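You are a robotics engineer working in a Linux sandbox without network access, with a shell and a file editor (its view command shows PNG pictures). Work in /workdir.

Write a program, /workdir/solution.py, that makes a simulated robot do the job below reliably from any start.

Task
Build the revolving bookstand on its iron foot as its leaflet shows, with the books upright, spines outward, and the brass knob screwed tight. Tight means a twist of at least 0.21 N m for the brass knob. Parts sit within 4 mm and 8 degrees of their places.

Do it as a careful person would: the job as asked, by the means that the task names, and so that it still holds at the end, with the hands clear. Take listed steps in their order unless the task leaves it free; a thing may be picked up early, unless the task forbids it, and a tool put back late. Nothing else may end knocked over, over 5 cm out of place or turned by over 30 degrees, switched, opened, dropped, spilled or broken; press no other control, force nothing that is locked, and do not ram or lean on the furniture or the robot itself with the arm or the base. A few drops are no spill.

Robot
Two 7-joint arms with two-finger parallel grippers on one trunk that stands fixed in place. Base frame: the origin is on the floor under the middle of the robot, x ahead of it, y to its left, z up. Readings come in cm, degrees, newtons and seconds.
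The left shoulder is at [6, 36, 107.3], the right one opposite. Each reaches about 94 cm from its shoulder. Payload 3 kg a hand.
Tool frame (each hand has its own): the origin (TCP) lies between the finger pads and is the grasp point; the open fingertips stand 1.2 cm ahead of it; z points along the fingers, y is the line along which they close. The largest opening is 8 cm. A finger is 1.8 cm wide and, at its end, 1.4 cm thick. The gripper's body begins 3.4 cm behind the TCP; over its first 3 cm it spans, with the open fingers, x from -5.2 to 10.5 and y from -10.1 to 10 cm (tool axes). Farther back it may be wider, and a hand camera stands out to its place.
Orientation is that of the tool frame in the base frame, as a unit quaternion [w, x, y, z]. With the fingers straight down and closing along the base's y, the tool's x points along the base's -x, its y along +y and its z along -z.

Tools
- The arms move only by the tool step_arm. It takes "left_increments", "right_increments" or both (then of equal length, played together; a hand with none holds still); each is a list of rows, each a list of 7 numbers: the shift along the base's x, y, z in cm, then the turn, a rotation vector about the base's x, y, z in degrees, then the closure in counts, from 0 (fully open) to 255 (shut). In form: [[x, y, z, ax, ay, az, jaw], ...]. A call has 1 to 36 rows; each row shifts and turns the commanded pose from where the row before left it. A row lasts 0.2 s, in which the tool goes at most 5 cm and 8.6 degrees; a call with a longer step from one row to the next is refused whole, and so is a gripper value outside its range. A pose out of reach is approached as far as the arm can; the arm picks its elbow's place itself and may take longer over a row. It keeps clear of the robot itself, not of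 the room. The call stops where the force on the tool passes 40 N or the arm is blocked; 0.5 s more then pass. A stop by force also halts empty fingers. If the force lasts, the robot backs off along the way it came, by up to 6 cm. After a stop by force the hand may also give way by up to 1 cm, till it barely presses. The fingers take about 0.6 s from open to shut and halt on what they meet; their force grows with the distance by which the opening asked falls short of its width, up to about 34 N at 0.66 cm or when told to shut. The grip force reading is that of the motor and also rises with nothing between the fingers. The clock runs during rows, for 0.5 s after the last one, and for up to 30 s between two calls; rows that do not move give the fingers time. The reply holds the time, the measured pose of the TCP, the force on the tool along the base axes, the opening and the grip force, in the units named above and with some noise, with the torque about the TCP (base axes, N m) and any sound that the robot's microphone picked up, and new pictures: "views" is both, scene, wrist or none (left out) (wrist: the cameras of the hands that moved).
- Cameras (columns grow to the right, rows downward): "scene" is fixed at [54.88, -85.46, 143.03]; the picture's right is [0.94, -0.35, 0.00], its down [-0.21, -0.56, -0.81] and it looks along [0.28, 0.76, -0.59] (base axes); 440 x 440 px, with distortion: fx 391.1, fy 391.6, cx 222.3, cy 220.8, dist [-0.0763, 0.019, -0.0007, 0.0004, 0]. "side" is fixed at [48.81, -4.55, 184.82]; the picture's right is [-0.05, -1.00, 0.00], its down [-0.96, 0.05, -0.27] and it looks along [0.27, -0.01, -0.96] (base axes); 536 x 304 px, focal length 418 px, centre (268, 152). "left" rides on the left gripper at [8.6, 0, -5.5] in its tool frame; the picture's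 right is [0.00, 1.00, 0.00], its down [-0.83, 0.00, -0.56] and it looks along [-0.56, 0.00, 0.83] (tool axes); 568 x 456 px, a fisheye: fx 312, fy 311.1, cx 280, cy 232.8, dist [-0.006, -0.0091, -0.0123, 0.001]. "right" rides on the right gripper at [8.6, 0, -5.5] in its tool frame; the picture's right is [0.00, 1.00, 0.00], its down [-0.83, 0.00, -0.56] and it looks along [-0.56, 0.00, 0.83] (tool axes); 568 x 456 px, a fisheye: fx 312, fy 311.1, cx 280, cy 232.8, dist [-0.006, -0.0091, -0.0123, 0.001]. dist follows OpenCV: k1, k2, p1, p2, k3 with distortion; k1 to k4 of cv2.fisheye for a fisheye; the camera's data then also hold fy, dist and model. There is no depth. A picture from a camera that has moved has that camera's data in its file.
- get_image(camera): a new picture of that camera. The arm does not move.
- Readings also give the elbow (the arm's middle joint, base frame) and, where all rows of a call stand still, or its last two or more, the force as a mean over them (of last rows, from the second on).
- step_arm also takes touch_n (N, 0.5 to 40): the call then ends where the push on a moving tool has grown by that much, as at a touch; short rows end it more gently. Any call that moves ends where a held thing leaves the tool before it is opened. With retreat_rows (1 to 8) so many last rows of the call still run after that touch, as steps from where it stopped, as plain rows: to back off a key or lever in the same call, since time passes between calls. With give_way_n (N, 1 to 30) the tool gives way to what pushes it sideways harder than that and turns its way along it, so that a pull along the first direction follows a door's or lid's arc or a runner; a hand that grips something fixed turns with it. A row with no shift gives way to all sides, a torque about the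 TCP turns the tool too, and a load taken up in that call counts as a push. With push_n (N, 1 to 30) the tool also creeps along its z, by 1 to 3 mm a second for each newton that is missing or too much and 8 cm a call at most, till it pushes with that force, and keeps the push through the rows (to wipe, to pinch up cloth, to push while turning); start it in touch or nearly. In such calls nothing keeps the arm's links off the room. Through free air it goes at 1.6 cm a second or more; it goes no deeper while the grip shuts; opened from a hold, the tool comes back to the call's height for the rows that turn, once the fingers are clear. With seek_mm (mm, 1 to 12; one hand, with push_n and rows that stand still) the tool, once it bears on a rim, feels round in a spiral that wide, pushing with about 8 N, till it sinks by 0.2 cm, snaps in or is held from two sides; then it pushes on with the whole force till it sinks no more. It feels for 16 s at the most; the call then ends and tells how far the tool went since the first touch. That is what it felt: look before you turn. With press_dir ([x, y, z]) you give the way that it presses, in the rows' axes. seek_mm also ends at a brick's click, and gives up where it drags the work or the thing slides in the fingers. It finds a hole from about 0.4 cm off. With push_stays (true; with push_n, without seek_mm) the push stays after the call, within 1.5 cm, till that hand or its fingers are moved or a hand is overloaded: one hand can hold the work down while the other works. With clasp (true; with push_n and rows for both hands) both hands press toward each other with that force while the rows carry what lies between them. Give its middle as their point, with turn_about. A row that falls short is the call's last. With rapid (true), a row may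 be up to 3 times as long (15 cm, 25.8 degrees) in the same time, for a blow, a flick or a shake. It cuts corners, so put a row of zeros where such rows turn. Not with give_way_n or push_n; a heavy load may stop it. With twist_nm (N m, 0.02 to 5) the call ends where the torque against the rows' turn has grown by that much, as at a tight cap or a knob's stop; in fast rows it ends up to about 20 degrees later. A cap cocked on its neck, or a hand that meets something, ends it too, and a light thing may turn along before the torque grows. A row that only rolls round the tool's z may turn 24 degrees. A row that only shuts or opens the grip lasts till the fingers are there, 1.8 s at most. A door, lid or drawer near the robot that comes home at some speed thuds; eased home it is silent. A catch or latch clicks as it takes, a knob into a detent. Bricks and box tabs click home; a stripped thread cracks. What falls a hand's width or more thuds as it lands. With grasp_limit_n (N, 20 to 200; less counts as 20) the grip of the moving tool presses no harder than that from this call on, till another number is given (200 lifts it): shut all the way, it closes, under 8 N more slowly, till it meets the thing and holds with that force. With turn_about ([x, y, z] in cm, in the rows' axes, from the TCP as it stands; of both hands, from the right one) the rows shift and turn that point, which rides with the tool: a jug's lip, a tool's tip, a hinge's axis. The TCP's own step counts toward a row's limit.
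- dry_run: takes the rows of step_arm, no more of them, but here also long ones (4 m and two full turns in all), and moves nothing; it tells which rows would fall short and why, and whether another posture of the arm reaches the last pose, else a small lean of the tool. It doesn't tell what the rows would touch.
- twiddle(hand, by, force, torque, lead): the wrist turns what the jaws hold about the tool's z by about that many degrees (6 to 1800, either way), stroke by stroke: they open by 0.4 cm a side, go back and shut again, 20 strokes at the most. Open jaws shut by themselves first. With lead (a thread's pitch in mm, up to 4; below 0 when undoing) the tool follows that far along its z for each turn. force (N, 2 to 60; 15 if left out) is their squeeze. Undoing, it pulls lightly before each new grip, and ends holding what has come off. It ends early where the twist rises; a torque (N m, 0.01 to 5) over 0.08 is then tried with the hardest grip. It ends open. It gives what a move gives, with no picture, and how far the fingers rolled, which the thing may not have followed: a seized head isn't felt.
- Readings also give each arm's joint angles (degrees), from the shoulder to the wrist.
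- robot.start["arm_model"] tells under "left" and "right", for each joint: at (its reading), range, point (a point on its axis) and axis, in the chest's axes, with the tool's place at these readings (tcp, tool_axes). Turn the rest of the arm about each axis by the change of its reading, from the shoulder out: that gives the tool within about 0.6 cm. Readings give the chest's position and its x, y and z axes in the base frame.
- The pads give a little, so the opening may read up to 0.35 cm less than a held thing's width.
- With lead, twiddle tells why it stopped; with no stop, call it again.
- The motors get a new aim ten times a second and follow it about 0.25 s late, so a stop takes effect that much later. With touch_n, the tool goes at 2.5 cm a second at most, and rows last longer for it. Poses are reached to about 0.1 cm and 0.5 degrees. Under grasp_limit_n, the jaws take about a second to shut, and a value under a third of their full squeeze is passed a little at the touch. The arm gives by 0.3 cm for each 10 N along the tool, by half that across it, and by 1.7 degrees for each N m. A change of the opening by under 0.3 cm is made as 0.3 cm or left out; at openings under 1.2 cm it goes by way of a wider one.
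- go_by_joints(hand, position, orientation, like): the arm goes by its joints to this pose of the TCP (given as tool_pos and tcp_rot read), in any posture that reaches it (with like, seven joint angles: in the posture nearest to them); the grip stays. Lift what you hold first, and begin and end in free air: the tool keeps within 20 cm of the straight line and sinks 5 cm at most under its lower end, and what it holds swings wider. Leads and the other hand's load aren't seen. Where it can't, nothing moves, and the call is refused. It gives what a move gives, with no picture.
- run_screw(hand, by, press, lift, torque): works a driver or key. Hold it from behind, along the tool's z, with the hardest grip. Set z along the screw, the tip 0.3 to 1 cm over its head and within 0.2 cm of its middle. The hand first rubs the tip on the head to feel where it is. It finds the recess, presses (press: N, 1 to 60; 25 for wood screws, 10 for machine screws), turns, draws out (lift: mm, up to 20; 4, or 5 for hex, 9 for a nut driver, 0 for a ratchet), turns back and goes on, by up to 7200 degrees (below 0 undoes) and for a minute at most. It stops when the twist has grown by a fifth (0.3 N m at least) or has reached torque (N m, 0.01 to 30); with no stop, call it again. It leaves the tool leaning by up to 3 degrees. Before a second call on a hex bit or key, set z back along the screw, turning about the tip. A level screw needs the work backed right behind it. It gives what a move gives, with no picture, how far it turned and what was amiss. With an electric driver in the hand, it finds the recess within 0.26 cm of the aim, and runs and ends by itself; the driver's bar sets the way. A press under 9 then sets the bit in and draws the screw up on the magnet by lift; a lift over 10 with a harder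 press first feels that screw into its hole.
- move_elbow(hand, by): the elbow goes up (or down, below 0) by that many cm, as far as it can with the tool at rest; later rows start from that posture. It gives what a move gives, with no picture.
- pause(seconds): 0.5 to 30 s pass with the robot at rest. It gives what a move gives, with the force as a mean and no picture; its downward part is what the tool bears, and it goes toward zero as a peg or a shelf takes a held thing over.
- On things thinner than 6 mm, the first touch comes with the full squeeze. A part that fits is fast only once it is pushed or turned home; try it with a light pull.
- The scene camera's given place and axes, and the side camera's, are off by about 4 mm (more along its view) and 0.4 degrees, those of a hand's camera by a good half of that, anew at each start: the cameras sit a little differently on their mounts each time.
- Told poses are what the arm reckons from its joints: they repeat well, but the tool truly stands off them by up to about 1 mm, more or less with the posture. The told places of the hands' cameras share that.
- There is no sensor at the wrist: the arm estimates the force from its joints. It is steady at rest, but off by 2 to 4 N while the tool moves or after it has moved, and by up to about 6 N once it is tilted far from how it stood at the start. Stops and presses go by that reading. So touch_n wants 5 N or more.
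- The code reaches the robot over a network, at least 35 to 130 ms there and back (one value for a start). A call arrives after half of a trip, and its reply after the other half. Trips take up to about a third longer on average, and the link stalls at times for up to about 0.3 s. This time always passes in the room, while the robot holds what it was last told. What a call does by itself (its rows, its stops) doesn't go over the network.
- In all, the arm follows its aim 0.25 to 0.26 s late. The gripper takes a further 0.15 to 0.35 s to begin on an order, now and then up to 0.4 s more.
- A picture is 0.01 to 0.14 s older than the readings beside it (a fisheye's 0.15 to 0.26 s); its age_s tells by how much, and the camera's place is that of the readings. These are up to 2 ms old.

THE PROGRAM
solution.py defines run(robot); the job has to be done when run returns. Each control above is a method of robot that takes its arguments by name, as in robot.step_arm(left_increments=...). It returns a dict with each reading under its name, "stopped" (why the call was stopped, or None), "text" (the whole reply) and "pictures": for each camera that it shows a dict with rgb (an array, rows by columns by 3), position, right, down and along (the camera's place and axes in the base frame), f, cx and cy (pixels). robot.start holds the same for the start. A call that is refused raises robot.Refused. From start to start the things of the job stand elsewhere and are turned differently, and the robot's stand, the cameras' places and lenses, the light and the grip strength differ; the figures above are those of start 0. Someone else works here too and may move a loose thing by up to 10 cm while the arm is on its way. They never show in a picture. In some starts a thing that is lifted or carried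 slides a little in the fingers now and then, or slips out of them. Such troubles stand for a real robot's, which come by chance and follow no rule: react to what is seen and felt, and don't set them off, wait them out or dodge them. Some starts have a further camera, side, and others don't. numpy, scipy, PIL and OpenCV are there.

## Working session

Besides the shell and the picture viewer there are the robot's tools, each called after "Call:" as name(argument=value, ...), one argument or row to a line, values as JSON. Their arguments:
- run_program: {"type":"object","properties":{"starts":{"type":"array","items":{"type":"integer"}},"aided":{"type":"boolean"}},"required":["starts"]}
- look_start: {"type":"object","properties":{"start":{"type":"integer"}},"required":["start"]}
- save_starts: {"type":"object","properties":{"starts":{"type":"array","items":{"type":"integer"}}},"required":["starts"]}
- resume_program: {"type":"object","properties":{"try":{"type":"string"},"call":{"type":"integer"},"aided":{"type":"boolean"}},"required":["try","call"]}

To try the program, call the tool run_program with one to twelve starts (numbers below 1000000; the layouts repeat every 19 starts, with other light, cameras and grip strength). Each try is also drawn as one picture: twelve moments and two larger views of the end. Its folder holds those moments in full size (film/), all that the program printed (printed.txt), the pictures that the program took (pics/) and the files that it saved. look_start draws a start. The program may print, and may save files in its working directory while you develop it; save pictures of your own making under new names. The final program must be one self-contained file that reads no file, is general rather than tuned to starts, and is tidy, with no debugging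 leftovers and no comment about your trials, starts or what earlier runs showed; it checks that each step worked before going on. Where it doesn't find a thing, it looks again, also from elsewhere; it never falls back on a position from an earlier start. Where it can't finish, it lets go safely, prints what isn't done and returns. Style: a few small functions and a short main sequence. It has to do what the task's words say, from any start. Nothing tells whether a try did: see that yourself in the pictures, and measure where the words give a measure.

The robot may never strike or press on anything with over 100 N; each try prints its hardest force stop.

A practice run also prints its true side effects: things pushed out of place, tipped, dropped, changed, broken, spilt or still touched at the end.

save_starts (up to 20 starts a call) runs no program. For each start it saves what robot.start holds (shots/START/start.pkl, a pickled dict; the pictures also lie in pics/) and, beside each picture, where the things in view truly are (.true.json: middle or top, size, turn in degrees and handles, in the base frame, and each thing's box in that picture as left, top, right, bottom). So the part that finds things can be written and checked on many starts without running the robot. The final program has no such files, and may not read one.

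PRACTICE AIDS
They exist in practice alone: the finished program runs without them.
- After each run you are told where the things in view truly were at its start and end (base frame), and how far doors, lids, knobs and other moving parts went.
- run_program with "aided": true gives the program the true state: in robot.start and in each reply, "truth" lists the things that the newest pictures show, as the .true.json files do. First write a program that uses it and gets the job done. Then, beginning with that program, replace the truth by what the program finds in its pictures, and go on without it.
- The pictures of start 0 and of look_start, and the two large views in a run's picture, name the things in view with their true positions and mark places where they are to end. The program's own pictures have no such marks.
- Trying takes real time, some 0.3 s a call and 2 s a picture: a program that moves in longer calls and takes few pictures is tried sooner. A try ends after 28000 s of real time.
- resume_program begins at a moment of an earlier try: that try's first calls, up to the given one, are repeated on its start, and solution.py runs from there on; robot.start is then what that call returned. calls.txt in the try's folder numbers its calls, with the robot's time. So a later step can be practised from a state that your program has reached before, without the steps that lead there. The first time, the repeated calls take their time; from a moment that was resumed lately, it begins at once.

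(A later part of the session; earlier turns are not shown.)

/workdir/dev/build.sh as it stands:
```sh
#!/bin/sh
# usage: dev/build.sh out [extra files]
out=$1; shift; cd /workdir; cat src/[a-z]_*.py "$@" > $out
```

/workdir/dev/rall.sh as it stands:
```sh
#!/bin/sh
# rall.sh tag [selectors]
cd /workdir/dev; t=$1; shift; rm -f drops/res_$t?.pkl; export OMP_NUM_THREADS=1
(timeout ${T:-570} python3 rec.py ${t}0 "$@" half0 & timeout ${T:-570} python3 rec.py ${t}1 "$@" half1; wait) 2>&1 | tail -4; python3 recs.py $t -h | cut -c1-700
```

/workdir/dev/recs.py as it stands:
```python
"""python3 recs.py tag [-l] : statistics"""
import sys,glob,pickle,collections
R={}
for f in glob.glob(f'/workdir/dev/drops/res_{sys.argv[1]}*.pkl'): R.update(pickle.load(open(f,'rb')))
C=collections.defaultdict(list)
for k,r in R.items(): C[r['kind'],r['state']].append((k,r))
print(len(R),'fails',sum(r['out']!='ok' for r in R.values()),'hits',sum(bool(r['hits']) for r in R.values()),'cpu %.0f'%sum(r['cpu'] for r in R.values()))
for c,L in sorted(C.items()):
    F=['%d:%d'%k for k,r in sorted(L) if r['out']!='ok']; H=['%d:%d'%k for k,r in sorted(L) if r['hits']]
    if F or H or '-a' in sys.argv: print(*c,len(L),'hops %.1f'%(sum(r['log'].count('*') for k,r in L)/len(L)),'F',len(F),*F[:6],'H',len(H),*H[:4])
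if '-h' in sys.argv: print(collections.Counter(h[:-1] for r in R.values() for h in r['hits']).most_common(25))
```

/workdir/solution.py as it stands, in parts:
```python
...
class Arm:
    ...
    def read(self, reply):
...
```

```bash
cd /workdir && cat src/j_job.py; cat dev/log.py
```

```text
# ---------------------------------------------------------------- the job

def room_for(site, places=()):
    """Stand-ins for the finished stand, its shelf at the site, and for the way into these books' places."""
    return [Part("stand", site), *(Part("mouth", site @ place.pose @ shift(6.9, 0.2)) for place in places)]


def in_the_way(part, sites, places=()):
    """At which sites the part would be in the way of the stand, or of the books that go to these places."""
    points = carry_points(inverse(sites) @ part.pose, part.shape.sparse)
    if part.kind == "shelf":
        return (length(points[..., :2]) < 6.7).any(-1)
    blocks = (np.abs(points[..., :2]) < 8.4).all(-1)
    for mouth in room_for(np.eye(4), places)[1:]:
        blocks |= inside(carry_points(inverse(mouth.pose), points), mouth.shape.cores)
    return blocks.any(-1)


def serves(arm, sites, place, reserve=0.7):
    """At which sites the arm can slide a book into this place and push it home."""
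    hands = np.array([hand_pose(9.6, 0.7, 7.3, 193), hand_pose(9.6, 0, 11, 180), hand_pose(6.8, 0, 5.5, 180, 5)])
    return arm.reaches(sites[:, None] @ place.pose @ hands, reserve).all(1)


def places_up_to(colour):
    return BOOK_PLACES[:[place.colour for place in BOOK_PLACES].index(colour) + 2]


def on_its_side(colour, poses, sites):
    """Whether a book needn't pass the stand to get to its bay."""
    return (poses - sites)[..., 1, 3] * (sites @ QUARTERS[COLOURS.index(colour)])[..., 1, 0] > 0


def detours(bench, sites):
    """For each site, how many books would have to be put down on their way to the stand."""
    count = np.zeros(len(sites))
    for book in bench.all("book"):
        earlier = places_up_to(book.colour)[:-2]
        count += np.maximum(1.5 * ~on_its_side(book.colour, book.pose, sites), 0.7 * in_the_way(book, sites, earlier))
    return count


def choose_site(bench):
    """Where the shelf is to be: with every bay in reach of the arm on its side, every slot in reach of
    the arm next to the dividers, and the least to be moved for it."""
    foot, mat = bench.one("foot"), bench.one("mat")
    spots = [foot.pose[:2, 3], *itertools.product(np.arange(66, 70, 0.5), range(-4, 5))]
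    sites = np.vstack([shift(*spot, MAT + 2) @ spins(1.5) for spot in spots])
    for place in BOOK_PLACES:
        reserves = 0.9 + 0.5 * (sites[:, :2, 3] != spots[0]).any(1, keepdims=True)
        sites = sites[np.where((sites @ place.pose)[:, 1, 0] > 0, *(serves(arm, sites, place, reserves) for arm in bench.arms))]
    moved, fitter = length(sites[:, :2, 3] - spots[0]), bench.arms[int(bench.one("divider").pose[1, 3] < 0)]
    costs = 12 * (moved > 0) + 0.2 * moved + 5 * np.maximum(68.5 - sites[:, 0, 3], 0) + 6 * detours(bench, sites)
    costs += 100 * ((np.abs(sites[:, 1, 3]) > 5) | (sites[:, 0, 3] < mat.pose[0, 3] - 10))
    costs += sum(20 * ~fitter.reaches(sites @ place.pose @ hand_pose(1.2, 0, 11, 180), 1.2) for place in STEPS[1])
    for part in bench.all("knob", "top", "shelf", "divider rack", "post rack"):
        costs += {"knob": 5, "top": 15, "shelf": 30}.get(part.kind, 100) * in_the_way(part, sites, BOOK_PLACES)
    return sites[costs.argmin()]


def free_spots(bench, part, reserved, foci):
    """Places on the mat with room round them, away from the table's edge: a few near each focus."""
    others = bench.relief([part], 0.25, reserved).heights
    free = (np.abs(others - MAT) < 0.2) & (GRID[..., 0] > 57.5)
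    room, spots = np.minimum(CELL * ndimage.distance_transform_edt(free), 6), []
    for focus in foci * (5 if bench.setbacks < 1.4 else 10):
        if room.max() > 3:
            spots.append(GRID[np.unravel_index(np.where(room > 3, room - 0.2 * length(GRID - focus), -np.inf).argmax(), CELLS)])
            room[length(GRID - spots[-1]) < 4] = 0
    return spots


def stations(bench, part, site, places=(), kept_free=(), upright_only=False):
    """A goal of free spots on the mat, clear of the way to these places, with each way the part can rest there."""
    shape, relief, roomy = part.shape, bench.relief([part], 0.75), bench.relief([part], 1)
    sides = [] if part.kind == "post" else [np.eye(4)]
    if part.kind == "post" or (not upright_only and tilt_of(part.pose) > 20):
        sides += {"book": [turn(x=90), turn(x=-90), turn(y=90), turn(y=-90)], "divider": [turn(x=90)],
                  "post": [turn(x=90)], "knob": [turn(x=90)]}.get(part.kind, [])
    bound_for = site @ QUARTERS[COLOURS.index(part.colour)] @ shift(14) if part.colour else part.pose
    foci = [bound_for[:2, 3], (60, 0), part.pose[:2, 3]]
    stances = np.array([shape.resting(yaw @ side @ shift(z=-shape.height / 2)) for side in sides for yaw in spins(30)])
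    poses = np.vstack([stances[:0]] + [shift(*spot) @ stances for spot in free_spots(bench, part, [*room_for(site, places), *kept_free], foci)])
    poses = poses[roomy.clearance(poses, shape.sparse) > -0.15]
    poses = poses[[not in_the_way(Part(part.kind, pose), site, places) for pose in poses]]
    costs = 0.15 * length(poses[:, :2, 3] - foci[0]) + 4 * (bench.relief([part], 2.75).clearance(poses, shape.sparse) < -3)
    return Goal(poses, 1.5 * UP, relief, costs)


def waiting_places(bench, site, kept_free, sided, part):
    """Goals out of the way of the work, where the finished stand won't keep the hands from the part.
    A book is to be able to go from there straight to its bay."""
    places = places_up_to(part.colour) if part.colour else BOOK_PLACES
    goal = stations(bench, part, site, [place for place in places if not bench.occupant(place)], kept_free, True)
    taking = ways_to_take(bench.arms, part.kind, goal.poses, bench.relief([part], 0.75, room_for(site)))[0]
    taking += 9 * ~grasps_of(part.kind).final
    if part.colour:
        taking += 9 * ~np.array([serves(arm, site[None], places[-1], 0.4) for arm in bench.arms])[:, None]
        taking += np.where(on_its_side(part.colour, goal.poses, site), 0, np.inf if sided else 9)[:, None]
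    return [goal._replace(costs=goal.costs + taking.min((0, 2)))]


def seats(bench, places, part):
    """Goals for bringing the part to one of the places, the farthest first."""
    base, relief, goals = bench.base(places[0]), bench.relief([part]), []
    for place in places:
        pose, barred = base.pose @ place.pose, []
        if place.kind == "book":
            pose, barred = pose @ STICKING_OUT, [arm for arm in bench.arms if not serves(arm, base.pose[None], place, 0.4)]
        goals.append(Goal(pose[None], np.round(pose[:3, :3] @ place.entry, 1), relief,
                          -0.4 * length((pose - part.pose)[:2, 3]), place, barred))
    return goals


def covered(bench, part):
    """Whether the shelf hangs over some of the part."""
    if part.kind == "shelf" or not bench.occupant(PLACES[0]):
        return False
    points = carry_points(inverse(bench.one("shelf").pose) @ part.pose, part.shape.sparse)
    return inside(points, np.array([[(0, 0, -2.2), (7.4, 7.4, 2)]])).any()


def best_plan(bench, parts, find_goals, site=None):
    """The best plan for any of the parts. With the stand's site given, it goes by way of stations if it must."""
    for indirect in (False, True)[:1 + (site is not None)]:
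        plans = [plan_move(bench.arms, part, bench.relief([part]), find_goals(part), [stations(bench, part, site)] if indirect else [], bench.luck)
                 for part in parts if not covered(bench, part)]
        if any(plans):
            return min(filter(None, plans), key=lambda plan: plan.cost)
    return None


def follow(bench, plan):
    """Take the part to a station or to its place."""
    arm, goal, place = plan.arm, plan.goal, plan.goal.place
    if not place:
        if pick(bench, plan):
            carry(bench, arm, shift(*goal.entry) @ plan.pose)
            set_down(bench, arm, plan.pose)
        return
    base = bench.base(place)
    seat = inverse(base.pose) @ plan.pose
    if place.kind in ("shelf", "top"):
        bench.travel(arm, shift(z=6) @ plan.pose @ plan.grasp)
        bench.confirm(arm, base)
    if not pick(bench, plan):
        return
    if place.kind == "knob":
        return screw_on(bench, arm, place)
    carry(bench, arm, shift(*goal.entry) @ base.pose @ seat)
    (slide_in if place.kind == "book" else insert)(bench, arm, place, seat)
    release(arm, GAP / 2 if place.kind == "book" else GAP)
    if place.kind in ("divider", "post"):
        return bench.check(arm, plan.part, place)
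    plan.part.pose = base.pose @ seat
    bench.confirm(arm, plan.part)


def put_aside(bench, parts, site, kept_free=(), sided=False):
    """Move one of the parts to a free spot, if sided on the side of its bay. Tells whether that could be done."""
    plan = best_plan(bench, parts, functools.partial(waiting_places, bench, site, kept_free, sided), site)
    if plan:
        follow(bench, plan)
    return bool(plan)


def set_free(bench, part, loose, site):
    """Drag a fallen part that can't be taken into the open, or else take a book away from it. Tells whether either could be done."""
    overhead = [other for other in bench.parts if other.cloud()[:, 2].min() > part.cloud()[:, 2].max()]
    plan = plan_drag(bench.arms, part, bench.relief([part]), bench.relief([part, *overhead], 0), bench.luck)
    gaps = {book: length(book.middle() - part.middle()) for book in loose if book.kind == "book" and book is not part}
    near = sorted((book for book in gaps if gaps[book] < 14), key=gaps.get)
    clearing = [Part("clearing", shift(*part.middle()))]
    if (not plan or tilt_of(part.pose) < 6) and any(put_aside(bench, [book], site, clearing) for book in near):
        return True
    if plan:
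        drag(bench, plan)
    return bool(plan)


def shut_in(bench, parts, site):
    """Those of the parts that the finished stand would keep the hands from."""
    relief = bench.relief([part for part in bench.parts if part.kind not in FIXTURES], 0.25, room_for(site))
    return [part for part in parts if part.kind != "shelf" and length(part.middle() - site[:3, 3]) < 24
            and np.isinf(ways_to_take(bench.arms, part.kind, part.pose[None], relief)[0]).all()]


def advance(bench, places):
    """Do the next thing that brings a part to one of these places."""
    kind, colour, foot = places[0].kind, places[0].colour, bench.one("foot")
    if kind == "book" and bench.sticking_out(places[0]):
        return push_home(bench, bench.sticking_out(places[0]), places[0])
    site = choose_site(bench) if kind == "shelf" else bench.one("shelf").pose
    placed = bench.placed()
    for place in filter(bench.occupant, PLACES[1:-2]):
        bench.occupant(place).pose = bench.base(place).pose @ place.pose
    loose = [part for part in bench.parts if part.kind not in (*FIXTURES, "foot") and part not in placed]
    for part in loose:
        if not part.shape.period and tilt_of(part.pose) > 6:
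            part.pose = levelled(part.pose)
    parts = [part for part in loose if (part.kind, part.colour) == (kind, colour)]
    if not parts:
        raise Trouble(f"can't find a {colour or 'loose'} {kind}")
    strays = [part for part in loose if in_the_way(part, site, places * (kind == "book"))] + shut_in(bench, loose, site)
    if put_aside(bench, [part for part in loose if part in strays and part not in parts], site):
        return
    across = [book for book in bench.all("book") if not on_its_side(book.colour, book.pose, site)]
    if len(placed) == 1 and put_aside(bench, across, site, sided=True):
        return
    if kind == "shelf" and length((site - foot.pose)[:2, 3]) > 0:
        plan = best_plan(bench, [foot], lambda _: [Goal(shift(z=-2) @ site[None], 1.2 * UP, bench.relief([foot]))])
    else:
        foot.pose = shift(z=-2) @ site
        plan = best_plan(bench, [part for part in parts if part in strays] or parts, functools.partial(seats, bench, places), site)
    if plan:
        return follow(bench, plan)
    bench.setbacks += 0.5
    if not any(set_free(bench, part, loose, site) for part in dict.fromkeys(strays + parts)):
        raise Trouble(f"no way to take the {parts[0]} to its place")


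def let_go(bench):
    """Put back what a hand still holds, and draw both hands clear."""
    for arm in bench.arms:
        try:
            if arm.load:
                arm.move(shift(z=0.5) @ arm.aim, stride=EASY)
                carry(bench, arm, shift(z=1.8) @ arm.source @ arm.hold)
                arm.move(shift(z=1.1) @ arm.source, arm.source, stride=0.4, touch_n=7)
        except Trouble:
            if arm.load:
                arm.move(shift(z=MAT - arm.load.cloud()[:, 2].min()) @ arm.aim, touch_n=7)
        arm.load = None
        if arm.jaw == 255 and arm.opening > 0.3:
            arm.grip(arm.opening + GAP)
        if arm.aim[2, 3] < 98:
            arm.move(arm.aim @ shift(z=-0.6), stride=EASY)
            arm.move(arm.aim @ BACKED, stride=1.5)
            arm.move(shift(z=100 - arm.aim[2, 3]) @ arm.aim)


def open_places(bench):
    """The empty places of the first step that isn't done."""
    for step in STEPS:
        places = [place for place in step if not bench.occupant(place)]
        if places:
            return places
    return []


def work(bench):
    """Do the next thing. Everything is looked over after a fall, and before the top plate hides it."""
    if not bench.surveyed or any(arm.heard for arm in bench.arms):
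        return bench.survey()
    count, bench.setbacks = len(bench.placed()), bench.setbacks + 0.1
    if count:
        bench.name_bays()
    advance(bench, open_places(bench))
    if len(bench.placed()) > count:
        bench.setbacks, bench.ghosts = 0, []
        bench.surveyed &= len(bench.placed()) != len(PLACES) - 2


def run(robot):
    bench = Bench(robot)
    for _ in range(300):
        if (bench.tight and bench.surveyed) or bench.setbacks > 12:
            break
        try:
            work(bench)
        except (Trouble, robot.Refused) as trouble:
            print(trouble)
            if isinstance(trouble, Slip):
                bench.parts.remove(trouble.part)
            let_go(bench)
            bench.surveyed, bench.setbacks = False, bench.setbacks + 1
    for arm in bench.arms:
        with contextlib.suppress(Trouble):
            bench.park(arm)
    undone = [f"{place.colour or ''} {place.kind}".strip() for place in PLACES if not bench.occupant(place)]
    print("Not in place: " + ", ".join(undone) if undone else "Done.")


# ======== DEV LOGGING ========
import pickle as _pk, traceback as _tb, time as _time, sys as _sys
np.set_printoptions(precision=2, suppress=True, linewidth=200)
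_L = open("log.txt", "w"); _S = {"t": 0, "call": 0, "pic": 0, "depth": 0, "bench": None, "snaps": [], "truth": []}
def _log(*a):
    _L.write("%4.0f c%d %s%s\n" % (_S["t"], _S["call"], " " * _S["depth"], " ".join(map(str, a)))); _L.flush()
def _pp(p):
    return "[%.2f %.2f %.2f y%.1f t%.1f]" % (*p[:3, 3], yaw_of(p) if p[2, 2] > -.5 else yaw_of(p @ FINGERS_DOWN), min(tilt_of(p), 180 - tilt_of(p)))
def _snap(tag, view=None):
    b = _S["bench"]
    _S["snaps"].append(dict(tag=tag, call=_S["call"], pic=_S["pic"], t=_S["t"], parts=[(q.kind, q.pose, q.colour, q.support, q.misfits.copy()) for q in b.parts], truth=_S["truth"],
        arms={a.side: dict(mount=a.mount, pose=a.pose, opening=a.opening, hold=a.hold, load=b.parts.index(a.load) if a.load in b.parts else None) for a in b.arms}))
class _Robot:
    def __init__(s, r):
        s.r, s.Refused, s.start = r, r.Refused, dict(r.start)
        if "_ARM_MODEL" in globals(): s.start.setdefault("arm_model", _ARM_MODEL)
    def __getattr__(s, name):
        def call(**k):
            rep = getattr(s.r, name)(**k); _S["call"] += 1
            if _S["call"] > globals().get("_MAX_CALLS", 1500): raise _Stop()
            _S["t"] = rep.get("time", _S["t"]) or _S["t"]
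            if rep.get("truth"):
                _S["truth"] = rep["truth"]; _S.setdefault("truths", []).append((_S["call"], rep["truth"]))
            if name == "get_image":
                _S["pic"] += 1; _S.setdefault("pics", []).append(dict(call=_S["call"], side=k["camera"], hand={a.side: (a.pose, a.opening) for a in _S["bench"].arms}[k["camera"]]))
            elif name == "step_arm":
                side = "left" if "left_increments" in k else "right"
                heard = [l for l in rep["text"].split("\n") if "heard" in l]
                heard += [l[l.index("row"):] for l in rep["text"].split("\n") if "out of reach" in l]
                J = rep[side + "_joint angles"]; _S.setdefault("joints", []).append((_S["call"], side, J, rep[side + "_tool_pos"]))
                if rep["stopped"] or heard or _S.get("verbose"): _log("  *", side[0], len(k[side + "_increments"]), (rep["stopped"] or "").split("; the commanded")[0].replace("the force on the tool changed by as much as was asked","TOUCH").replace("stopped in ",""), *heard, rep[side + "_tool_pos"], "F", rep[side + "_ft_force"], "o", rep[side + "_opening"])
            else:
                _log("  *", name, k, rep["stopped"], [l for l in rep["text"].split("\n") if "heard" in l or "roll" in l])
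            return rep
        return call
def _wrap(owner, name, before=None, after=None):
    f = getattr(owner, name) if owner else globals()[name]
    def g(*a, **k):
        if before: _log(name, before(*a, **k))
        _S["depth"] += 1
        try: r = f(*a, **k)
        except Trouble as e:
            if before and not getattr(e, "logged", 0): e.logged = 1; _log("!!", name, e)
            raise
        finally: _S["depth"] -= 1
        if after: _log(" ->", name, after(r, *a, **k)); _snap(name)
        return r
    setattr(owner, name, g) if owner else globals().__setitem__(name, g)
def _truth(q, back=0):
    T = _S["truth"] + [x for c, t in _S.get("truths", []) if back and c > _S["call"] - back for x in t]
    c = [x for x in T if q.kind in x["name"]]
    if not c: return ""
    x = min(c, key=lambda x: length(q.middle() - x["centre"])); d = q.middle() - x["centre"]
    return "T%s" % d if length(d) < 3 else ""
def _desc(q, back=0): return "%s %s s%.2f/%.0f %s" % (q, _pp(q.pose), q.support, q.seen, _truth(q, back))
def _hold(arm):
    if not arm.load: return ""
    return "dhold %s" % np.round(np.r_[(arm.hold - _S["hold0"])[:3, 3], step_between(_S["hold0"], arm.hold)[3:]], 2)
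def _rel(bench, arm, base):
    places = [p for p in PLACES if p.kind == arm.load.kind]
    r = min((inverse(base.pose @ p.pose) @ arm.load.pose for p in places), key=lambda r: length(r[:2, 3]))
    return "rel %s" % _pp(r)
def _pick_after(r, bench, plan):
    _S["hold0"] = plan.arm.hold
    return "%s o%.2f %s" % (r, plan.arm.opening, _pp(plan.arm.pose))
_wrap(None, "follow", lambda b, p: "%s %s %s cost %.1f %s -> %s" % (p.arm.side, p.part, "PLACE" if p.goal.place else "ASIDE", p.cost, _pp(p.part.pose), _pp(p.pose)))
_wrap(None, "drag", lambda b, p: "DRAG %s %s %s -> %s touch %s" % (p.arm.side, p.part, _pp(p.part.pose), _pp(p.part.pose @ p.poses[-1]), _pp(p.part.pose @ p.touch)))
_wrap(None, "pick", lambda b, p: "w%.1f s%.1f g%s" % (p.width, p.spread, p.grasp[:3, 3]), _pick_after)
_wrap(None, "look_at_load", None, lambda r, b, a: "s%.2f/%.0f %s" % (a.load.support, a.load.seen, _hold(a)))
_wrap(None, "sight", None, lambda r, b, a, base: "%s | %s" % (_desc(base), _rel(b, a, base)))
_wrap(None, "steer", None, lambda r, a, pose: "err %s" % step_between(a.load.pose, pose))
if "height_over" in globals(): _wrap(None, "height_over", None, lambda r, b, a, base, seat: "%.2f" % r[0])
for _n in ("insert", "slide_in", "push_home", "turn_stand", "screw_on", "set_down", "let_go", "steady_stand"):
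    if _n in globals(): _wrap(None, _n, lambda *a, **k: "")
_wrap(Bench, "follow_shelf", None, lambda r, b, *a: _desc(b.one("shelf"))) if globals().get("_FS") else 0
_wrap(Bench, "check", None, lambda r, b, a, q, p: _desc(q))
_wrap(Bench, "confirm", None, lambda r, b, a, q, *p: _desc(q))
_wrap(Bench, "recognise", lambda b, v: "%d views" % len(v), lambda r, b, v: "%s placed %d; weak/tilted: %s" % (r, len(b.placed()), "; ".join(_desc(q, 26) for q in b.parts if q.support < SURE - .05 or 2 < tilt_of(q.pose) < 178)))
class _Stop(Exception): pass
_let_go = let_go
def let_go(bench, *a):
    _log("TROUBLE", _sys.exc_info()[1])
    _S["troubles"] = _S.get("troubles", 0) + 1
    if _S["troubles"] > globals().get("_MAX_TROUBLES", 0): raise _Stop()
    return _let_go(bench, *a)
_init = Bench.__init__
def _binit(self, robot): _init(self, robot); _S["bench"] = self
Bench.__init__ = _binit
_run = run
def run(robot):
    t0 = _time.process_time()
    try: (globals().get("dev_run") or _run)(_Robot(robot))
    except _Stop: _log("STOPPED at trouble")
    except BaseException: _log(_tb.format_exc()); raise
    finally:
        _log("END cpu %.0f pics %d" % (_time.process_time() - t0, _S["pic"]))
        if _S["bench"]: _snap("end")
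        _pk.dump(dict(snaps=_S["snaps"], pics=_S.get("pics"), truths=_S.get("truths"), joints=_S.get("joints")), open("state.pkl", "wb"))
```

```bash
cd /workdir && echo "_MAX_TROUBLES = 8" > dev/t5.py && sh dev/build.sh solution.py dev/log.py dev/t5.py && python3 -c "import ast;ast.parse(open('solution.py').read())" && rm -rf /tmp/src_pre55 && cp -r src /tmp/src_pre55
```

```text
(no output)
```

Call:
run_program(
  starts=[90,91,92,93,94,95],
  aided=true,
)

```text
start 90: the program ran to its end; ended at 1415 s after 658 calls; force stops 0; side effects: none; picture: runs/055_start90/film.png
truly, at the start (base frame, cm): iron foot middle [74.0, -4.6, 77.4], turned 165.0 degrees; turning shelf middle [81.0, 15.0, 81.6], turned -88.0 degrees; divider panel middle [73.5, 29.5, 79.8], turned -90.0 degrees; divider panel middle [77.8, 29.5, 79.8], turned -90.0 degrees; divider panel middle [82.1, 29.5, 79.8], turned -90.0 degrees; divider panel middle [86.4, 29.5, 79.8], turned -90.0 degrees; corner post middle [73.5, -42.0, 80.1], turned -90.0 degrees; corner post middle [77.8, -42.0, 80.1], turned -90.0 degrees; corner post middle [82.1, -42.0, 80.1], turned -90.0 degrees; corner post middle [86.4, -42.0, 80.1], turned -90.0 degrees; red miniature book middle [65.0, 18.9, 78.7], turned 122.0 degrees; red miniature book middle [61.3, -32.4, 78.7], turned -177.0 degrees; blue miniature book middle [63.5, -20.5, 78.7], turned -90.0 degrees; blue miniature book middle [61.9, 30.3, 78.7], turned -22.0 degrees; yellow miniature book middle [60.7, 0.5, 78.7], turned 36.0 degrees; yellow miniature book middle [68.1, -37.5, 78.7], turned 173.0 degrees
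truly, at the end (base frame, cm): iron foot middle [69.2, -2.0, 77.4], turned 45.0 degrees; turning shelf middle [69.2, -2.1, 83.6], turned -30.0 degrees; divider panel middle [64.8, -0.8, 82.0], turned 150.0 degrees; divider panel middle [73.6, -3.4, 82.0], turned -30.0 degrees; divider panel middle [67.9, -6.5, 82.0], turned -120.0 degrees; divider panel middle [70.4, 2.3, 82.0], turned 60.0 degrees; corner post middle [71.6, -11.1, 82.1], turned -89.0 degrees; corner post middle [60.2, -4.5, 82.1], turned -162.0 degrees; corner post middle [66.8, 6.9, 82.1], turned -86.0 degrees; corner post middle [78.2, 0.3, 82.1], turned -75.0 degrees; red miniature book middle [72.3, 1.3, 82.1], turned 150.0 degrees; red miniature book middle [75.1, -0.3, 82.1], turned 150.0 degrees; blue miniature book middle [67.5, 3.8, 82.1], turned -120.0 degrees; blue miniature book middle [65.8, 1.0, 82.1], turned -120.0 degrees; yellow miniature book middle [63.3, -3.7, 82.1], turned -30.0 degrees; yellow miniature book middle [66.2, -5.4, 82.1], turned -30.0 degrees
Done.

start 91: the program ran to its end; ended at 2323 s after 1064 calls; force stops 0; side effects: none; picture: runs/055_start91/film.png
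truly, at the start (base frame, cm): iron foot middle [77.6, -7.4, 77.4], turned -92.0 degrees; turning shelf middle [81.9, 13.9, 81.6], turned -90.0 degrees; divider panel middle [75.0, 28.7, 79.8], turned -92.0 degrees; divider panel middle [79.3, 28.5, 79.8], turned -92.0 degrees; divider panel middle [83.6, 28.4, 79.8], turned -92.0 degrees; divider panel middle [87.9, 28.2, 79.8], turned -92.0 degrees; corner post middle [72.3, -42.8, 80.1], turned -92.0 degrees; corner post middle [76.6, -42.9, 80.1], turned -92.0 degrees; corner post middle [80.9, -43.1, 80.1], turned -92.0 degrees; corner post middle [85.2, -43.2, 80.1], turned -92.0 degrees; red miniature book middle [66.8, -6.6, 78.7], turned -45.0 degrees; red miniature book middle [62.7, -32.9, 78.7], turned -92.0 degrees; blue miniature book middle [66.7, -39.8, 78.7], turned 131.0 degrees; blue miniature book middle [62.2, 22.8, 78.7], turned -3.0 degrees; yellow miniature book middle [61.3, 3.0, 78.7], turned 103.0 degrees; yellow miniature book middle [60.6, -39.8, 78.7], turned 6.0 degrees
truly, at the end (base frame, cm): iron foot middle [68.6, -3.1, 77.4], turned 116.0 degrees; turning shelf middle [68.6, -3.1, 83.6], turned -33.0 degrees; divider panel middle [72.9, -4.6, 82.0], turned 147.0 degrees; divider panel middle [64.3, -1.6, 82.0], turned -33.0 degrees; divider panel middle [67.1, -7.4, 82.0], turned 57.0 degrees; divider panel middle [70.1, 1.2, 82.0], turned -123.0 degrees; corner post middle [77.7, -1.2, 82.1], turned 146.0 degrees; corner post middle [70.6, -12.2, 82.1], turned -109.0 degrees; corner post middle [59.5, -5.0, 82.1], turned 130.0 degrees; corner post middle [66.7, 6.0, 82.1], turned -134.0 degrees; red miniature book middle [71.8, 0.0, 82.1], turned 148.0 degrees; red miniature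 book middle [74.5, -1.8, 82.1], turned 147.0 degrees; blue miniature book middle [67.2, 2.7, 82.1], turned -123.0 degrees; blue miniature book middle [65.5, 0.0, 82.1], turned -121.0 degrees; yellow miniature book middle [62.9, -4.5, 82.1], turned -33.0 degrees; yellow miniature book middle [65.5, -6.3, 82.1], turned -31.0 degrees
the red book slipped out of the fingers
the divider doesn't seem to sit in its place
the divider doesn't seem to sit in its place
the red book slipped out of the fingers
the red book isn't where it was expected
the yellow book isn't where it was expected
Done.

start 92: the program ran to its end; ended at 1369 s after 667 calls; force stops 0; side effects: none; picture: runs/055_start92/film.png
truly, at the start (base frame, cm): iron foot middle [83.1, 1.5, 77.4], turned 159.0 degrees; turning shelf middle [81.0, 20.0, 81.6], turned -88.0 degrees; divider panel middle [73.5, 34.5, 79.8], turned -90.0 degrees; divider panel middle [77.8, 34.5, 79.8], turned -90.0 degrees; divider panel middle [82.1, 34.5, 79.8], turned -90.0 degrees; divider panel middle [86.4, 34.5, 79.8], turned -90.0 degrees; corner post middle [73.5, -37.0, 80.1], turned -90.0 degrees; corner post middle [77.8, -37.0, 80.1], turned -90.0 degrees; corner post middle [82.1, -37.0, 80.1], turned -90.0 degrees; corner post middle [86.4, -37.0, 80.1], turned -90.0 degrees; red miniature book middle [66.8, 15.9, 78.7], turned 87.0 degrees; red miniature book middle [66.0, -32.4, 78.7], turned 177.0 degrees; blue miniature book middle [69.1, -22.9, 78.7], turned -87.0 degrees; blue miniature book middle [59.6, 32.3, 78.7], turned 96.0 degrees; yellow miniature book middle [57.6, 12.4, 78.7], turned 179.0 degrees; yellow miniature book middle [73.9, -17.2, 78.7], turned -99.0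 degrees
truly, at the end (base frame, cm): iron foot middle [69.1, -2.1, 77.4], turned 85.0 degrees; turning shelf middle [69.1, -2.2, 83.6], turned -121.0 degrees; divider panel middle [64.8, -0.8, 82.0], turned 149.0 degrees; divider panel middle [73.5, -3.6, 82.0], turned -31.0 degrees; divider panel middle [67.8, -6.6, 82.0], turned -121.0 degrees; divider panel middle [70.5, 2.1, 82.0], turned 59.0 degrees; corner post middle [71.3, -11.3, 82.1], turned 118.0 degrees; corner post middle [60.1, -4.4, 82.1], turned -122.0 degrees; corner post middle [67.0, 6.9, 82.1], turned 104.0 degrees; corner post middle [78.2, 0.0, 82.1], turned -137.0 degrees; red miniature book middle [75.1, -0.6, 82.1], turned 149.0 degrees; red miniature book middle [72.2, 0.9, 82.1], turned 149.0 degrees; blue miniature book middle [67.8, 3.7, 82.1], turned -122.0 degrees; blue miniature book middle [65.9, 0.9, 82.1], turned -122.0 degrees; yellow miniature book middle [66.0, -5.5, 82.1], turned -31.0 degrees; yellow miniature book middle [63.3, -3.9, 82.1], turned -31.0 degrees
Done.

start 93: the program ran to its end; ended at 1464 s after 677 calls; force stops 0; side effects: none; picture: runs/055_start93/film.png
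truly, at the start (base frame, cm): iron foot middle [78.5, -6.4, 77.4], turned -89.0 degrees; turning shelf middle [81.8, 15.1, 81.6], turned -87.0 degrees; divider panel middle [74.1, 29.5, 79.8], turned -89.0 degrees; divider panel middle [78.4, 29.6, 79.8], turned -89.0 degrees; divider panel middle [82.7, 29.6, 79.8], turned -89.0 degrees; divider panel middle [87.0, 29.7, 79.8], turned -89.0 degrees; corner post middle [74.8, -42.0, 80.1], turned -89.0 degrees; corner post middle [79.1, -41.9, 80.1], turned -89.0 degrees; corner post middle [83.4, -41.9, 80.1], turned -89.0 degrees; corner post middle [87.7, -41.8, 80.1], turned -89.0 degrees; red miniature book middle [64.3, 13.4, 78.7], turned -89.0 degrees; red miniature book middle [64.0, -44.0, 78.7], turned 119.0 degrees; blue miniature book middle [71.3, -19.6, 78.7], turned -56.0 degrees; blue miniature book middle [62.8, 22.6, 78.7], turned 33.0 degrees; yellow miniature book middle [59.6, -4.6, 78.7], turned -10.0 degrees; yellow miniature book middle [83.9, -35.9, 78.7], turned -4.0 degrees
truly, at the end (base frame, cm): iron foot middle [68.5, 2.9, 77.4], turned 123.0 degrees; turning shelf middle [68.5, 2.8, 83.6], turned -46.0 degrees; divider panel middle [64.6, 5.2, 82.0], turned 134.0 degrees; divider panel middle [72.4, 0.4, 82.0], turned -46.0 degrees; divider panel middle [66.1, -1.1, 82.0], turned -135.0 degrees; divider panel middle [70.9, 6.7, 82.0], turned 44.0 degrees; corner post middle [68.4, -6.5, 82.1], turned 179.0 degrees; corner post middle [59.1, 3.0, 82.1], turned -55.0 degrees; corner post middle [68.6, 12.2, 82.1], turned 95.0 degrees; corner post middle [77.8, 2.7, 82.1], turned -147.0 degrees; red miniature book middle [72.3, 5.2, 82.1], turned 134.0 degrees; red miniature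 book middle [74.5, 2.8, 82.1], turned 134.0 degrees; blue miniature book middle [68.4, 9.0, 82.1], turned -136.0 degrees; blue miniature book middle [66.2, 6.6, 82.1], turned -136.0 degrees; yellow miniature book middle [62.5, 2.5, 82.1], turned -44.0 degrees; yellow miniature book middle [64.8, 0.4, 82.1], turned -45.0 degrees
Done.

start 94: the program ran to its end; ended at 2762 s after 1219 calls; force stops 0; side effects: none; picture: runs/055_start94/film.png
truly, at the start (base frame, cm): iron foot middle [76.8, -3.5, 77.4], turned -170.0 degrees; turning shelf middle [81.0, 15.0, 81.6], turned -88.0 degrees; divider panel middle [73.5, 29.5, 79.8], turned -90.0 degrees; divider panel middle [77.8, 29.5, 79.8], turned -90.0 degrees; divider panel middle [82.1, 29.5, 79.8], turned -90.0 degrees; divider panel middle [86.4, 29.5, 79.8], turned -90.0 degrees; corner post middle [73.5, -42.0, 80.1], turned -90.0 degrees; corner post middle [77.8, -42.0, 80.1], turned -90.0 degrees; corner post middle [82.1, -42.0, 80.1], turned -90.0 degrees; corner post middle [86.4, -42.0, 80.1], turned -90.0 degrees; red miniature book middle [59.5, 15.5, 78.7], turned 145.0 degrees; red miniature book middle [62.6, -32.7, 78.7], turned 84.0 degrees; blue miniature book middle [63.5, -20.5, 78.7], turned -90.0 degrees; blue miniature book middle [59.3, 7.4, 78.7], turned -10.0 degrees; yellow miniature book middle [58.3, -4.4, 78.7], turned 161.0 degrees; yellow miniature book middle [64.0, -40.7, 78.7], turned -63.0 degrees
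truly, at the end (base frame, cm): iron foot middle [69.2, -2.0, 77.4], turned -126.0 degrees; turning shelf middle [69.2, -1.9, 83.6], turned 148.0 degrees; divider panel middle [64.8, -0.5, 82.0], turned 148.0 degrees; divider panel middle [73.5, -3.4, 82.0], turned -32.0 degrees; divider panel middle [67.8, -6.3, 82.0], turned -123.0 degrees; divider panel middle [70.6, 2.4, 82.0], turned -122.0 degrees; corner post middle [71.2, -11.1, 82.1], turned -134.0 degrees; corner post middle [60.1, -4.0, 82.1], turned 1.0 degrees; corner post middle [67.2, 7.2, 82.1], turned -91.0 degrees; corner post middle [78.3, 0.1, 82.1], turned -152.0 degrees; red miniature book middle [75.2, -0.6, 82.1], turned 148.0 degrees; red miniature book middle [72.4, 1.3, 82.1], turned 147.0 degrees; blue miniature book middle [67.7, 4.0, 82.1], turned -122.0 degrees; blue miniature book middle [66.0, 1.3, 82.1], turned -120.0 degrees; yellow miniature book middle [63.5, -3.3, 82.1], turned -32.0 degrees; yellow miniature book middle [66.1, -5.0, 82.1], turned -32.0 degrees
the right hand didn't get through (stopped in row 1 (right hand): the force on the tool changed by as much as was asked; the commanded pose now lies on the row's line, as far along as the tool got)
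the divider slipped out of the fingers
the yellow book isn't where it was expected
the right hand didn't get through (out of reach)
Done.

start 95: the program ran to its end; ended at 2009 s after 917 calls; force stops 0; side effects: none; picture: runs/055_start95/film.png
truly, at the start (base frame, cm): iron foot middle [74.1, -4.2, 77.4], turned -142.0 degrees; turning shelf middle [81.0, 15.0, 81.6], turned -88.0 degrees; divider panel middle [73.5, 29.5, 79.8], turned -90.0 degrees; divider panel middle [77.8, 29.5, 79.8], turned -90.0 degrees; divider panel middle [82.1, 29.5, 79.8], turned -90.0 degrees; divider panel middle [86.4, 29.5, 79.8], turned -90.0 degrees; corner post middle [73.5, -42.0, 80.1], turned -90.0 degrees; corner post middle [77.8, -42.0, 80.1], turned -90.0 degrees; corner post middle [82.1, -42.0, 80.1], turned -90.0 degrees; corner post middle [86.4, -42.0, 80.1], turned -90.0 degrees; red miniature book middle [60.0, 12.1, 78.7], turned 31.0 degrees; red miniature book middle [60.6, -32.8, 78.7], turned -90.0 degrees; blue miniature book middle [72.4, -23.7, 78.7], turned 62.0 degrees; blue miniature book middle [69.0, 25.9, 78.7], turned -13.0 degrees; yellow miniature book middle [57.6, -6.2, 78.7], turned 137.0 degrees; yellow miniature book middle [70.3, -32.3, 78.7], turned -177.0 degrees
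truly, at the end (base frame, cm): iron foot middle [68.5, -0.1, 77.4], turned 91.0 degrees; turning shelf middle [68.5, 0.0, 83.6], turned -36.0 degrees; divider panel middle [64.3, 1.7, 82.0], turned 144.0 degrees; divider panel middle [72.8, -1.8, 82.0], turned -36.0 degrees; divider panel middle [66.8, -4.2, 82.0], turned -126.0 degrees; divider panel middle [70.2, 4.2, 82.0], turned 54.0 degrees; corner post middle [69.9, -9.3, 82.1], turned -137.0 degrees; corner post middle [59.3, -1.5, 82.1], turned -179.0 degrees; corner post middle [67.1, 9.1, 82.1], turned 89.0 degrees; corner post middle [77.7, 1.4, 82.1], turned -71.0 degrees; red miniature book middle [71.8, 3.0, 82.1], turned 147.0 degrees; red miniature book middle [74.5, 1.0, 82.1], turned 144.0 degrees; blue miniature book middle [67.5, 5.9, 82.1], turned -126.0 degrees; blue miniature book middle [65.6, 3.4, 82.1], turned -125.0 degrees; yellow miniature book middle [62.6, -1.0, 82.1], turned -37.0 degrees; yellow miniature book middle [65.3, -2.9, 82.1], turned -36.0 degrees
the shelf isn't where it was expected
the divider doesn't go into its place
the divider doesn't seem to sit in its place
Done.
```

```bash
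cd /workdir && cp -rl runs/055_* keep/ 2>/dev/null; ls keep | tail -8; cd dev && cat st.py | head -40; python3 st.py 055 | cut -c1-220 | head -60
```

```text
054_start89
054_start90
055_start90
055_start91
055_start92
055_start93
055_start94
055_start95
"""attempt heights per part: st.py RUN"""
import sys,glob,re
for d in sorted(glob.glob(f'/workdir/runs/{sys.argv[1]}*')):
    out=[]
    for l in open(d+'/log.txt'):
        m=re.search(r'follow (\w)\w+ (?:(\w)\w+ )?(\w+) (PLACE|ASIDE)',l)
        if m: out.append(' '+m[1].upper()+(m[2].upper() if m[2] else m[3][:2])+('~' if m[4]=='ASIDE' else ''))
        m=re.search(r'height_over ([-.\d]+)',l)
        if m and float(m[1])>.29: out.append('(%.1f)'%float(m[1]))
        if 'TOUCH' in l and out and re.match(r' [LR][RGBY]',[o for o in out if o[0]==' '][-1]): out.append('!')
        if 'DRAG' in l: out.append(' DRAG')
        if 'TROUBLE' in l: out.append('<%s %s>'%(l.split()[1],l.split('TROUBLE')[1].strip()[:46]))
        if 'heard' in l: out.append('<%s %s>'%(l.split()[1],l.split('heard:')[1].split('[')[0].strip()))
        m=re.search(r'recognise (\d+) views',l)
        if m: out.append(' v'+m[1])
        if 'END' in l or 'Error' in l: out.append(' '+l.strip())
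    print(d.split('/')[-1][4:],''.join(out)[:900])
start90  v12 RY~ LG~ Rfo~ Lsh RR~ LB~ Ldi Ldi RY~ Ldi Ldi Rpo Rpo Rpo Rpo LB LB LR LR RG RG~ RG RY RY v12 Rto Rkn(0.8) v12 1415 c658 END cpu 85 pics 171
start91  v12 v16 RY~ LR~<c70 the red book slipped out of the fingers> v12 v16 LR~! RG~ RY~ Rfo~ Lsh RB~ RR~ Ldi Ldi Ldi(1.0)<c309 the divider doesn't seem to sit in its place> v12 v16 Ldi(0.9)<c383 the divider doesn't se
start92  v12 Rfo~ Lsh RY~ RB~ RR~ LG~ Ldi Ldi Ldi Ldi Rpo Rpo Rpo Rpo(0.6) LB LB LR LR~ LR RG RG RY RY~ RY v12 Rto Rkn(0.8) v12 1369 c667 END cpu 81 pics 172
start93  v12 LR~ RG~ Rfo~ Lsh RR~ LB~ Ldi Ldi RY~ Ldi Ldi Rpo Rpo Rpo Rpo LB~ LB LB~ LB LR LR RG RG RY RY v12 Rto Rkn(0.8) v12 1464 c677 END cpu 86 pics 175
start94  v12 v16 v20 RY~ Rfo~ Lsh LB~ LG~ RR~!<c162 the right hand didn't get through (stopped in >! v12 v20 v24 RR~ Ldi Ldi Ldi(0.4)(0.3)(0.3)(0.3)(0.6)(0.6)(0.6)(0.6)(0.9)(0.9)(0.8)(0.9) Ldi<c402 the divider slipped ou
start95  v12 v16 RG~ Rfo~ Lsh<c82 the shelf isn't where it was expected> v12 v16 Lsh RB~ RR~ Ldi Ldi Ldi(1.3)(0.4)(0.4)(0.4)(0.4)(0.4)(0.4)(0.4)(0.5)(0.4)(0.4)(1.2)(0.4)(0.4)(0.6)(0.4)(1.4)(1.4)(1.0)<c323 the divider doe
```

View /workdir/runs/055_start94/film.png

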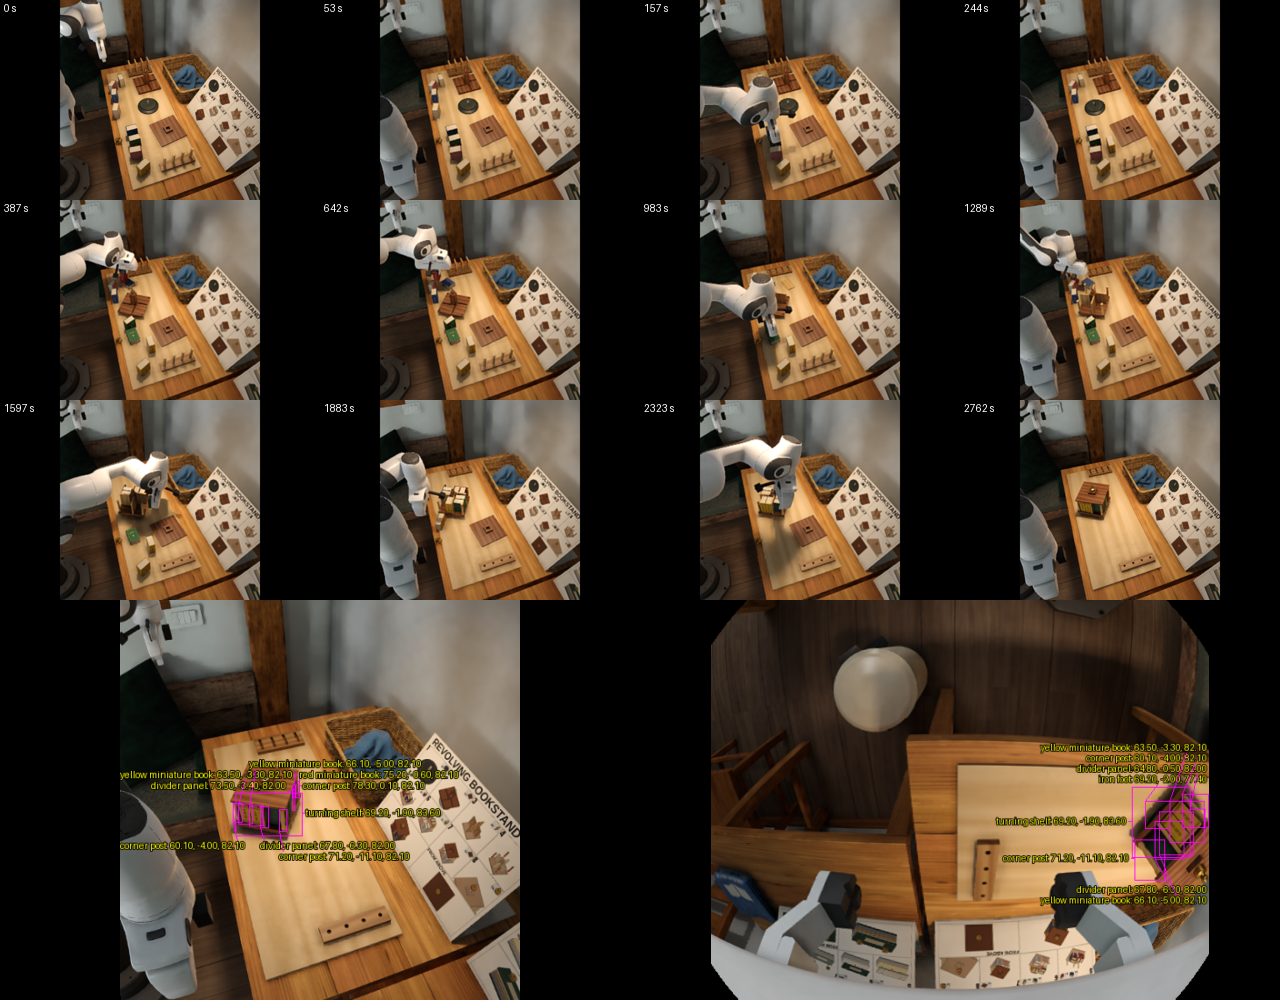

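```bash
cd /workdir/dev && sed -i 's/\[:900\]/[:1400]/' st.py && python3 st.py 055 | grep -E "start9[145]"; cat lc.sh; (T=3000 nohup sh rall.sh d > /tmp/rall_d.out 2>&1 &)
```

```text
start91  v12 v16 RY~ LR~<c70 the red book slipped out of the fingers> v12 v16 LR~! RG~ RY~ Rfo~ Lsh RB~ RR~ Ldi Ldi Ldi(1.0)<c309 the divider doesn't seem to sit in its place> v12 v16 Ldi(0.9)<c383 the divider doesn't seem to sit in its place> v12 v16 Rpo Rpo Rpo Rpo LB LB LR LR<c606 the red book slipped out of the fingers> v12 v20 DRAG<c674 the red book isn't where it was expected> v12 v20 LR~ LR RG RG RY RY~!!<c864 the yellow book isn't where it was expected> v12 v16 RY v12 v16 Rto Lkn(0.9) v12 2323 c1064 END cpu 285 pics 301
start94  v12 v16 v20 RY~ Rfo~ Lsh LB~ LG~ RR~!<c162 the right hand didn't get through (stopped in >! v12 v20 v24 RR~ Ldi Ldi Ldi(0.4)(0.3)(0.3)(0.3)(0.6)(0.6)(0.6)(0.6)(0.9)(0.9)(0.8)(0.9) Ldi<c402 the divider slipped out of the fingers> v12 v20 v27 Ldi~ Ldi Rpo Rpo Rpo Rpo LR~ LB~ LB LB~ LB~ LB LR LR RG LG~! RG RY RY<c882 the yellow book isn't where it was expected> v12 v20 RY~<c954 the right hand didn't get through (out of reac> v12 v20 RY~ RY v12 v16 Rto(1.7)(1.7)(1.7)(1.6) Lkn(1.3)(0.8) v12 2762 c1219 END cpu 326 pics 333
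start95  v12 v16 RG~ Rfo~ Lsh<c82 the shelf isn't where it was expected> v12 v16 Lsh RB~ RR~ Ldi Ldi Ldi(1.3)(0.4)(0.4)(0.4)(0.4)(0.4)(0.4)(0.4)(0.5)(0.4)(0.4)(1.2)(0.4)(0.4)(0.6)(0.4)(1.4)(1.4)(1.0)<c323 the divider doesn't go into its place> v12 v16 RY~ Ldi Ldi<c431 the divider doesn't seem to sit in its place> v12 v16 Rpo Rpo Rpo Rpo LR~ LB RB LR LR RG RG RY RY v12 v16 Rto Lkn(1.3)(0.8) v12 2008 c917 END cpu 174 pics 262
#!/bin/sh
# lc.sh rundir-prefix from to [width] [exclude]
awk -v a=$2 -v b=$3 '{c=substr($2,2)+0} c>=a&&c<=b' $(ls -d /workdir/runs/$1* | head -1)/log.txt | grep -v "steer\|${5:-steer}" | sed 's/  */ /g; s/([a-z]* hand)://; s/^ *[0-9]* //' | cut -c1-${4:-180} | head -${N:-45}
```

```bash
cd /workdir && N=70 sh dev/lc.sh 055_start95 195 262 170 look_at_load
```

```text
c195 insert 
c196 -> sight shelf [68.33 -0.01 76.89 y51.0 t0.0] s0.78/174 T[-0.07 -0.01 -0.03] | rel [1.16 -0.05 1.75 y-180.0 t0.6]
c198 -> sight shelf [68.34 -0.01 76.89 y50.8 t0.0] s0.78/174 T[-0.06 -0. -0.04] | rel [-0.06 0.08 1.42 y-179.8 t0.6]
c204 -> height_over 0.12
c207 -> check divider [66.35 -4.19 77.29 y-129.2 t0.1] s0.90/25 T[-0.05 0.01 0.02]
c207 follow left divider PLACE cost -12.6 [77.81 29.46 75.10 y89.9 t0.0] -> [72.49 -2.01 77.29 y140.8 t0.1]
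c207 pick w0.8 s0.8 g[0. 0. 9.4]
c211 -> confirm divider [77.76 29.46 75.10 y89.9 t0.0] s0.74/29 T[-0.04 -0.04 0.03]
c213 -> pick True o0.72 [77.79 29.45 84.44 y90.2 t0.3]
c218 insert 
c219 -> sight shelf [68.30 -0.08 76.88 y50.8 t0.1] s0.78/174 T[-0. -0.08 -0.04] | rel [1.38 -0.12 1.81 y180.0 t0.9]
c221 -> sight shelf [68.27 -0.09 76.88 y50.7 t0.1] s0.78/174 T[-0.03 -0.08 -0.04] | rel [0.07 -0.10 1.39 y180.0 t0.7]
c224 -> height_over 0.17
c227 -> check divider [72.47 -2.02 77.28 y-39.2 t0.1] s0.82/25 T[-0.03 -0.12 0.01]
c227 follow left divider PLACE cost -11.6 [73.52 29.52 75.01 y89.7 t0.7] -> [64.15 1.94 77.28 y-39.2 t0.1]
c227 pick w0.8 s0.8 g[0. 0. 9.4]
c233 -> confirm divider [73.44 29.63 75.01 y89.8 t0.7] s0.82/29 T[-0.04 0.08 -0.06]
c235 -> pick True o0.72 [73.52 29.50 84.43 y90.0 t0.8]
c239 insert 
c240 -> sight shelf [68.40 -0.03 76.88 y50.7 t0.1] s0.78/174 T[ 0.1 -0.02 -0.05] | rel [1.36 0.10 1.85 y-179.6 t0.4]
c242 -> sight shelf [68.39 -0.06 76.87 y50.7 t0.1] s0.78/174 T[ 0.1 -0.05 -0.05] | rel [0.03 -0.02 1.39 y-179.5 t0.2]
c247 * l 7 row 4  TOUCH [64.32, 1.82, 88.03] F [-1.3, 2.8, -0.6] o 0.7
c248 -> height_over 1.34
c250 -> sight shelf [68.42 -0.07 76.87 y50.8 t0.1] s0.78/174 T[ 0.02 -0.06 -0.05] | rel [-0.04 -0.00 1.49 y179.8 t1.0]
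c254 * l 7 row 7  TOUCH [64.48, 1.8, 87.1] F [-0.9, 1.4, 0.1] o 0.7
c255 -> height_over 0.42
c256 * l 5 row 5  TOUCH [64.48, 1.8, 87.1] F [-0.9, 1.4, -0.1] o 0.7
c257 -> height_over 0.42
c259 -> sight shelf [68.48 -0.07 76.87 y50.7 t0.1] s0.78/174 T[ 0.09 -0.06 -0.06] | rel [0.07 0.07 1.50 y179.7 t0.4]
c260 * l 2 row 2  TOUCH [64.55, 1.8, 87.94] F [-0.3, 1.3, -2.6] o 0.7
c262 -> height_over 0.43
```

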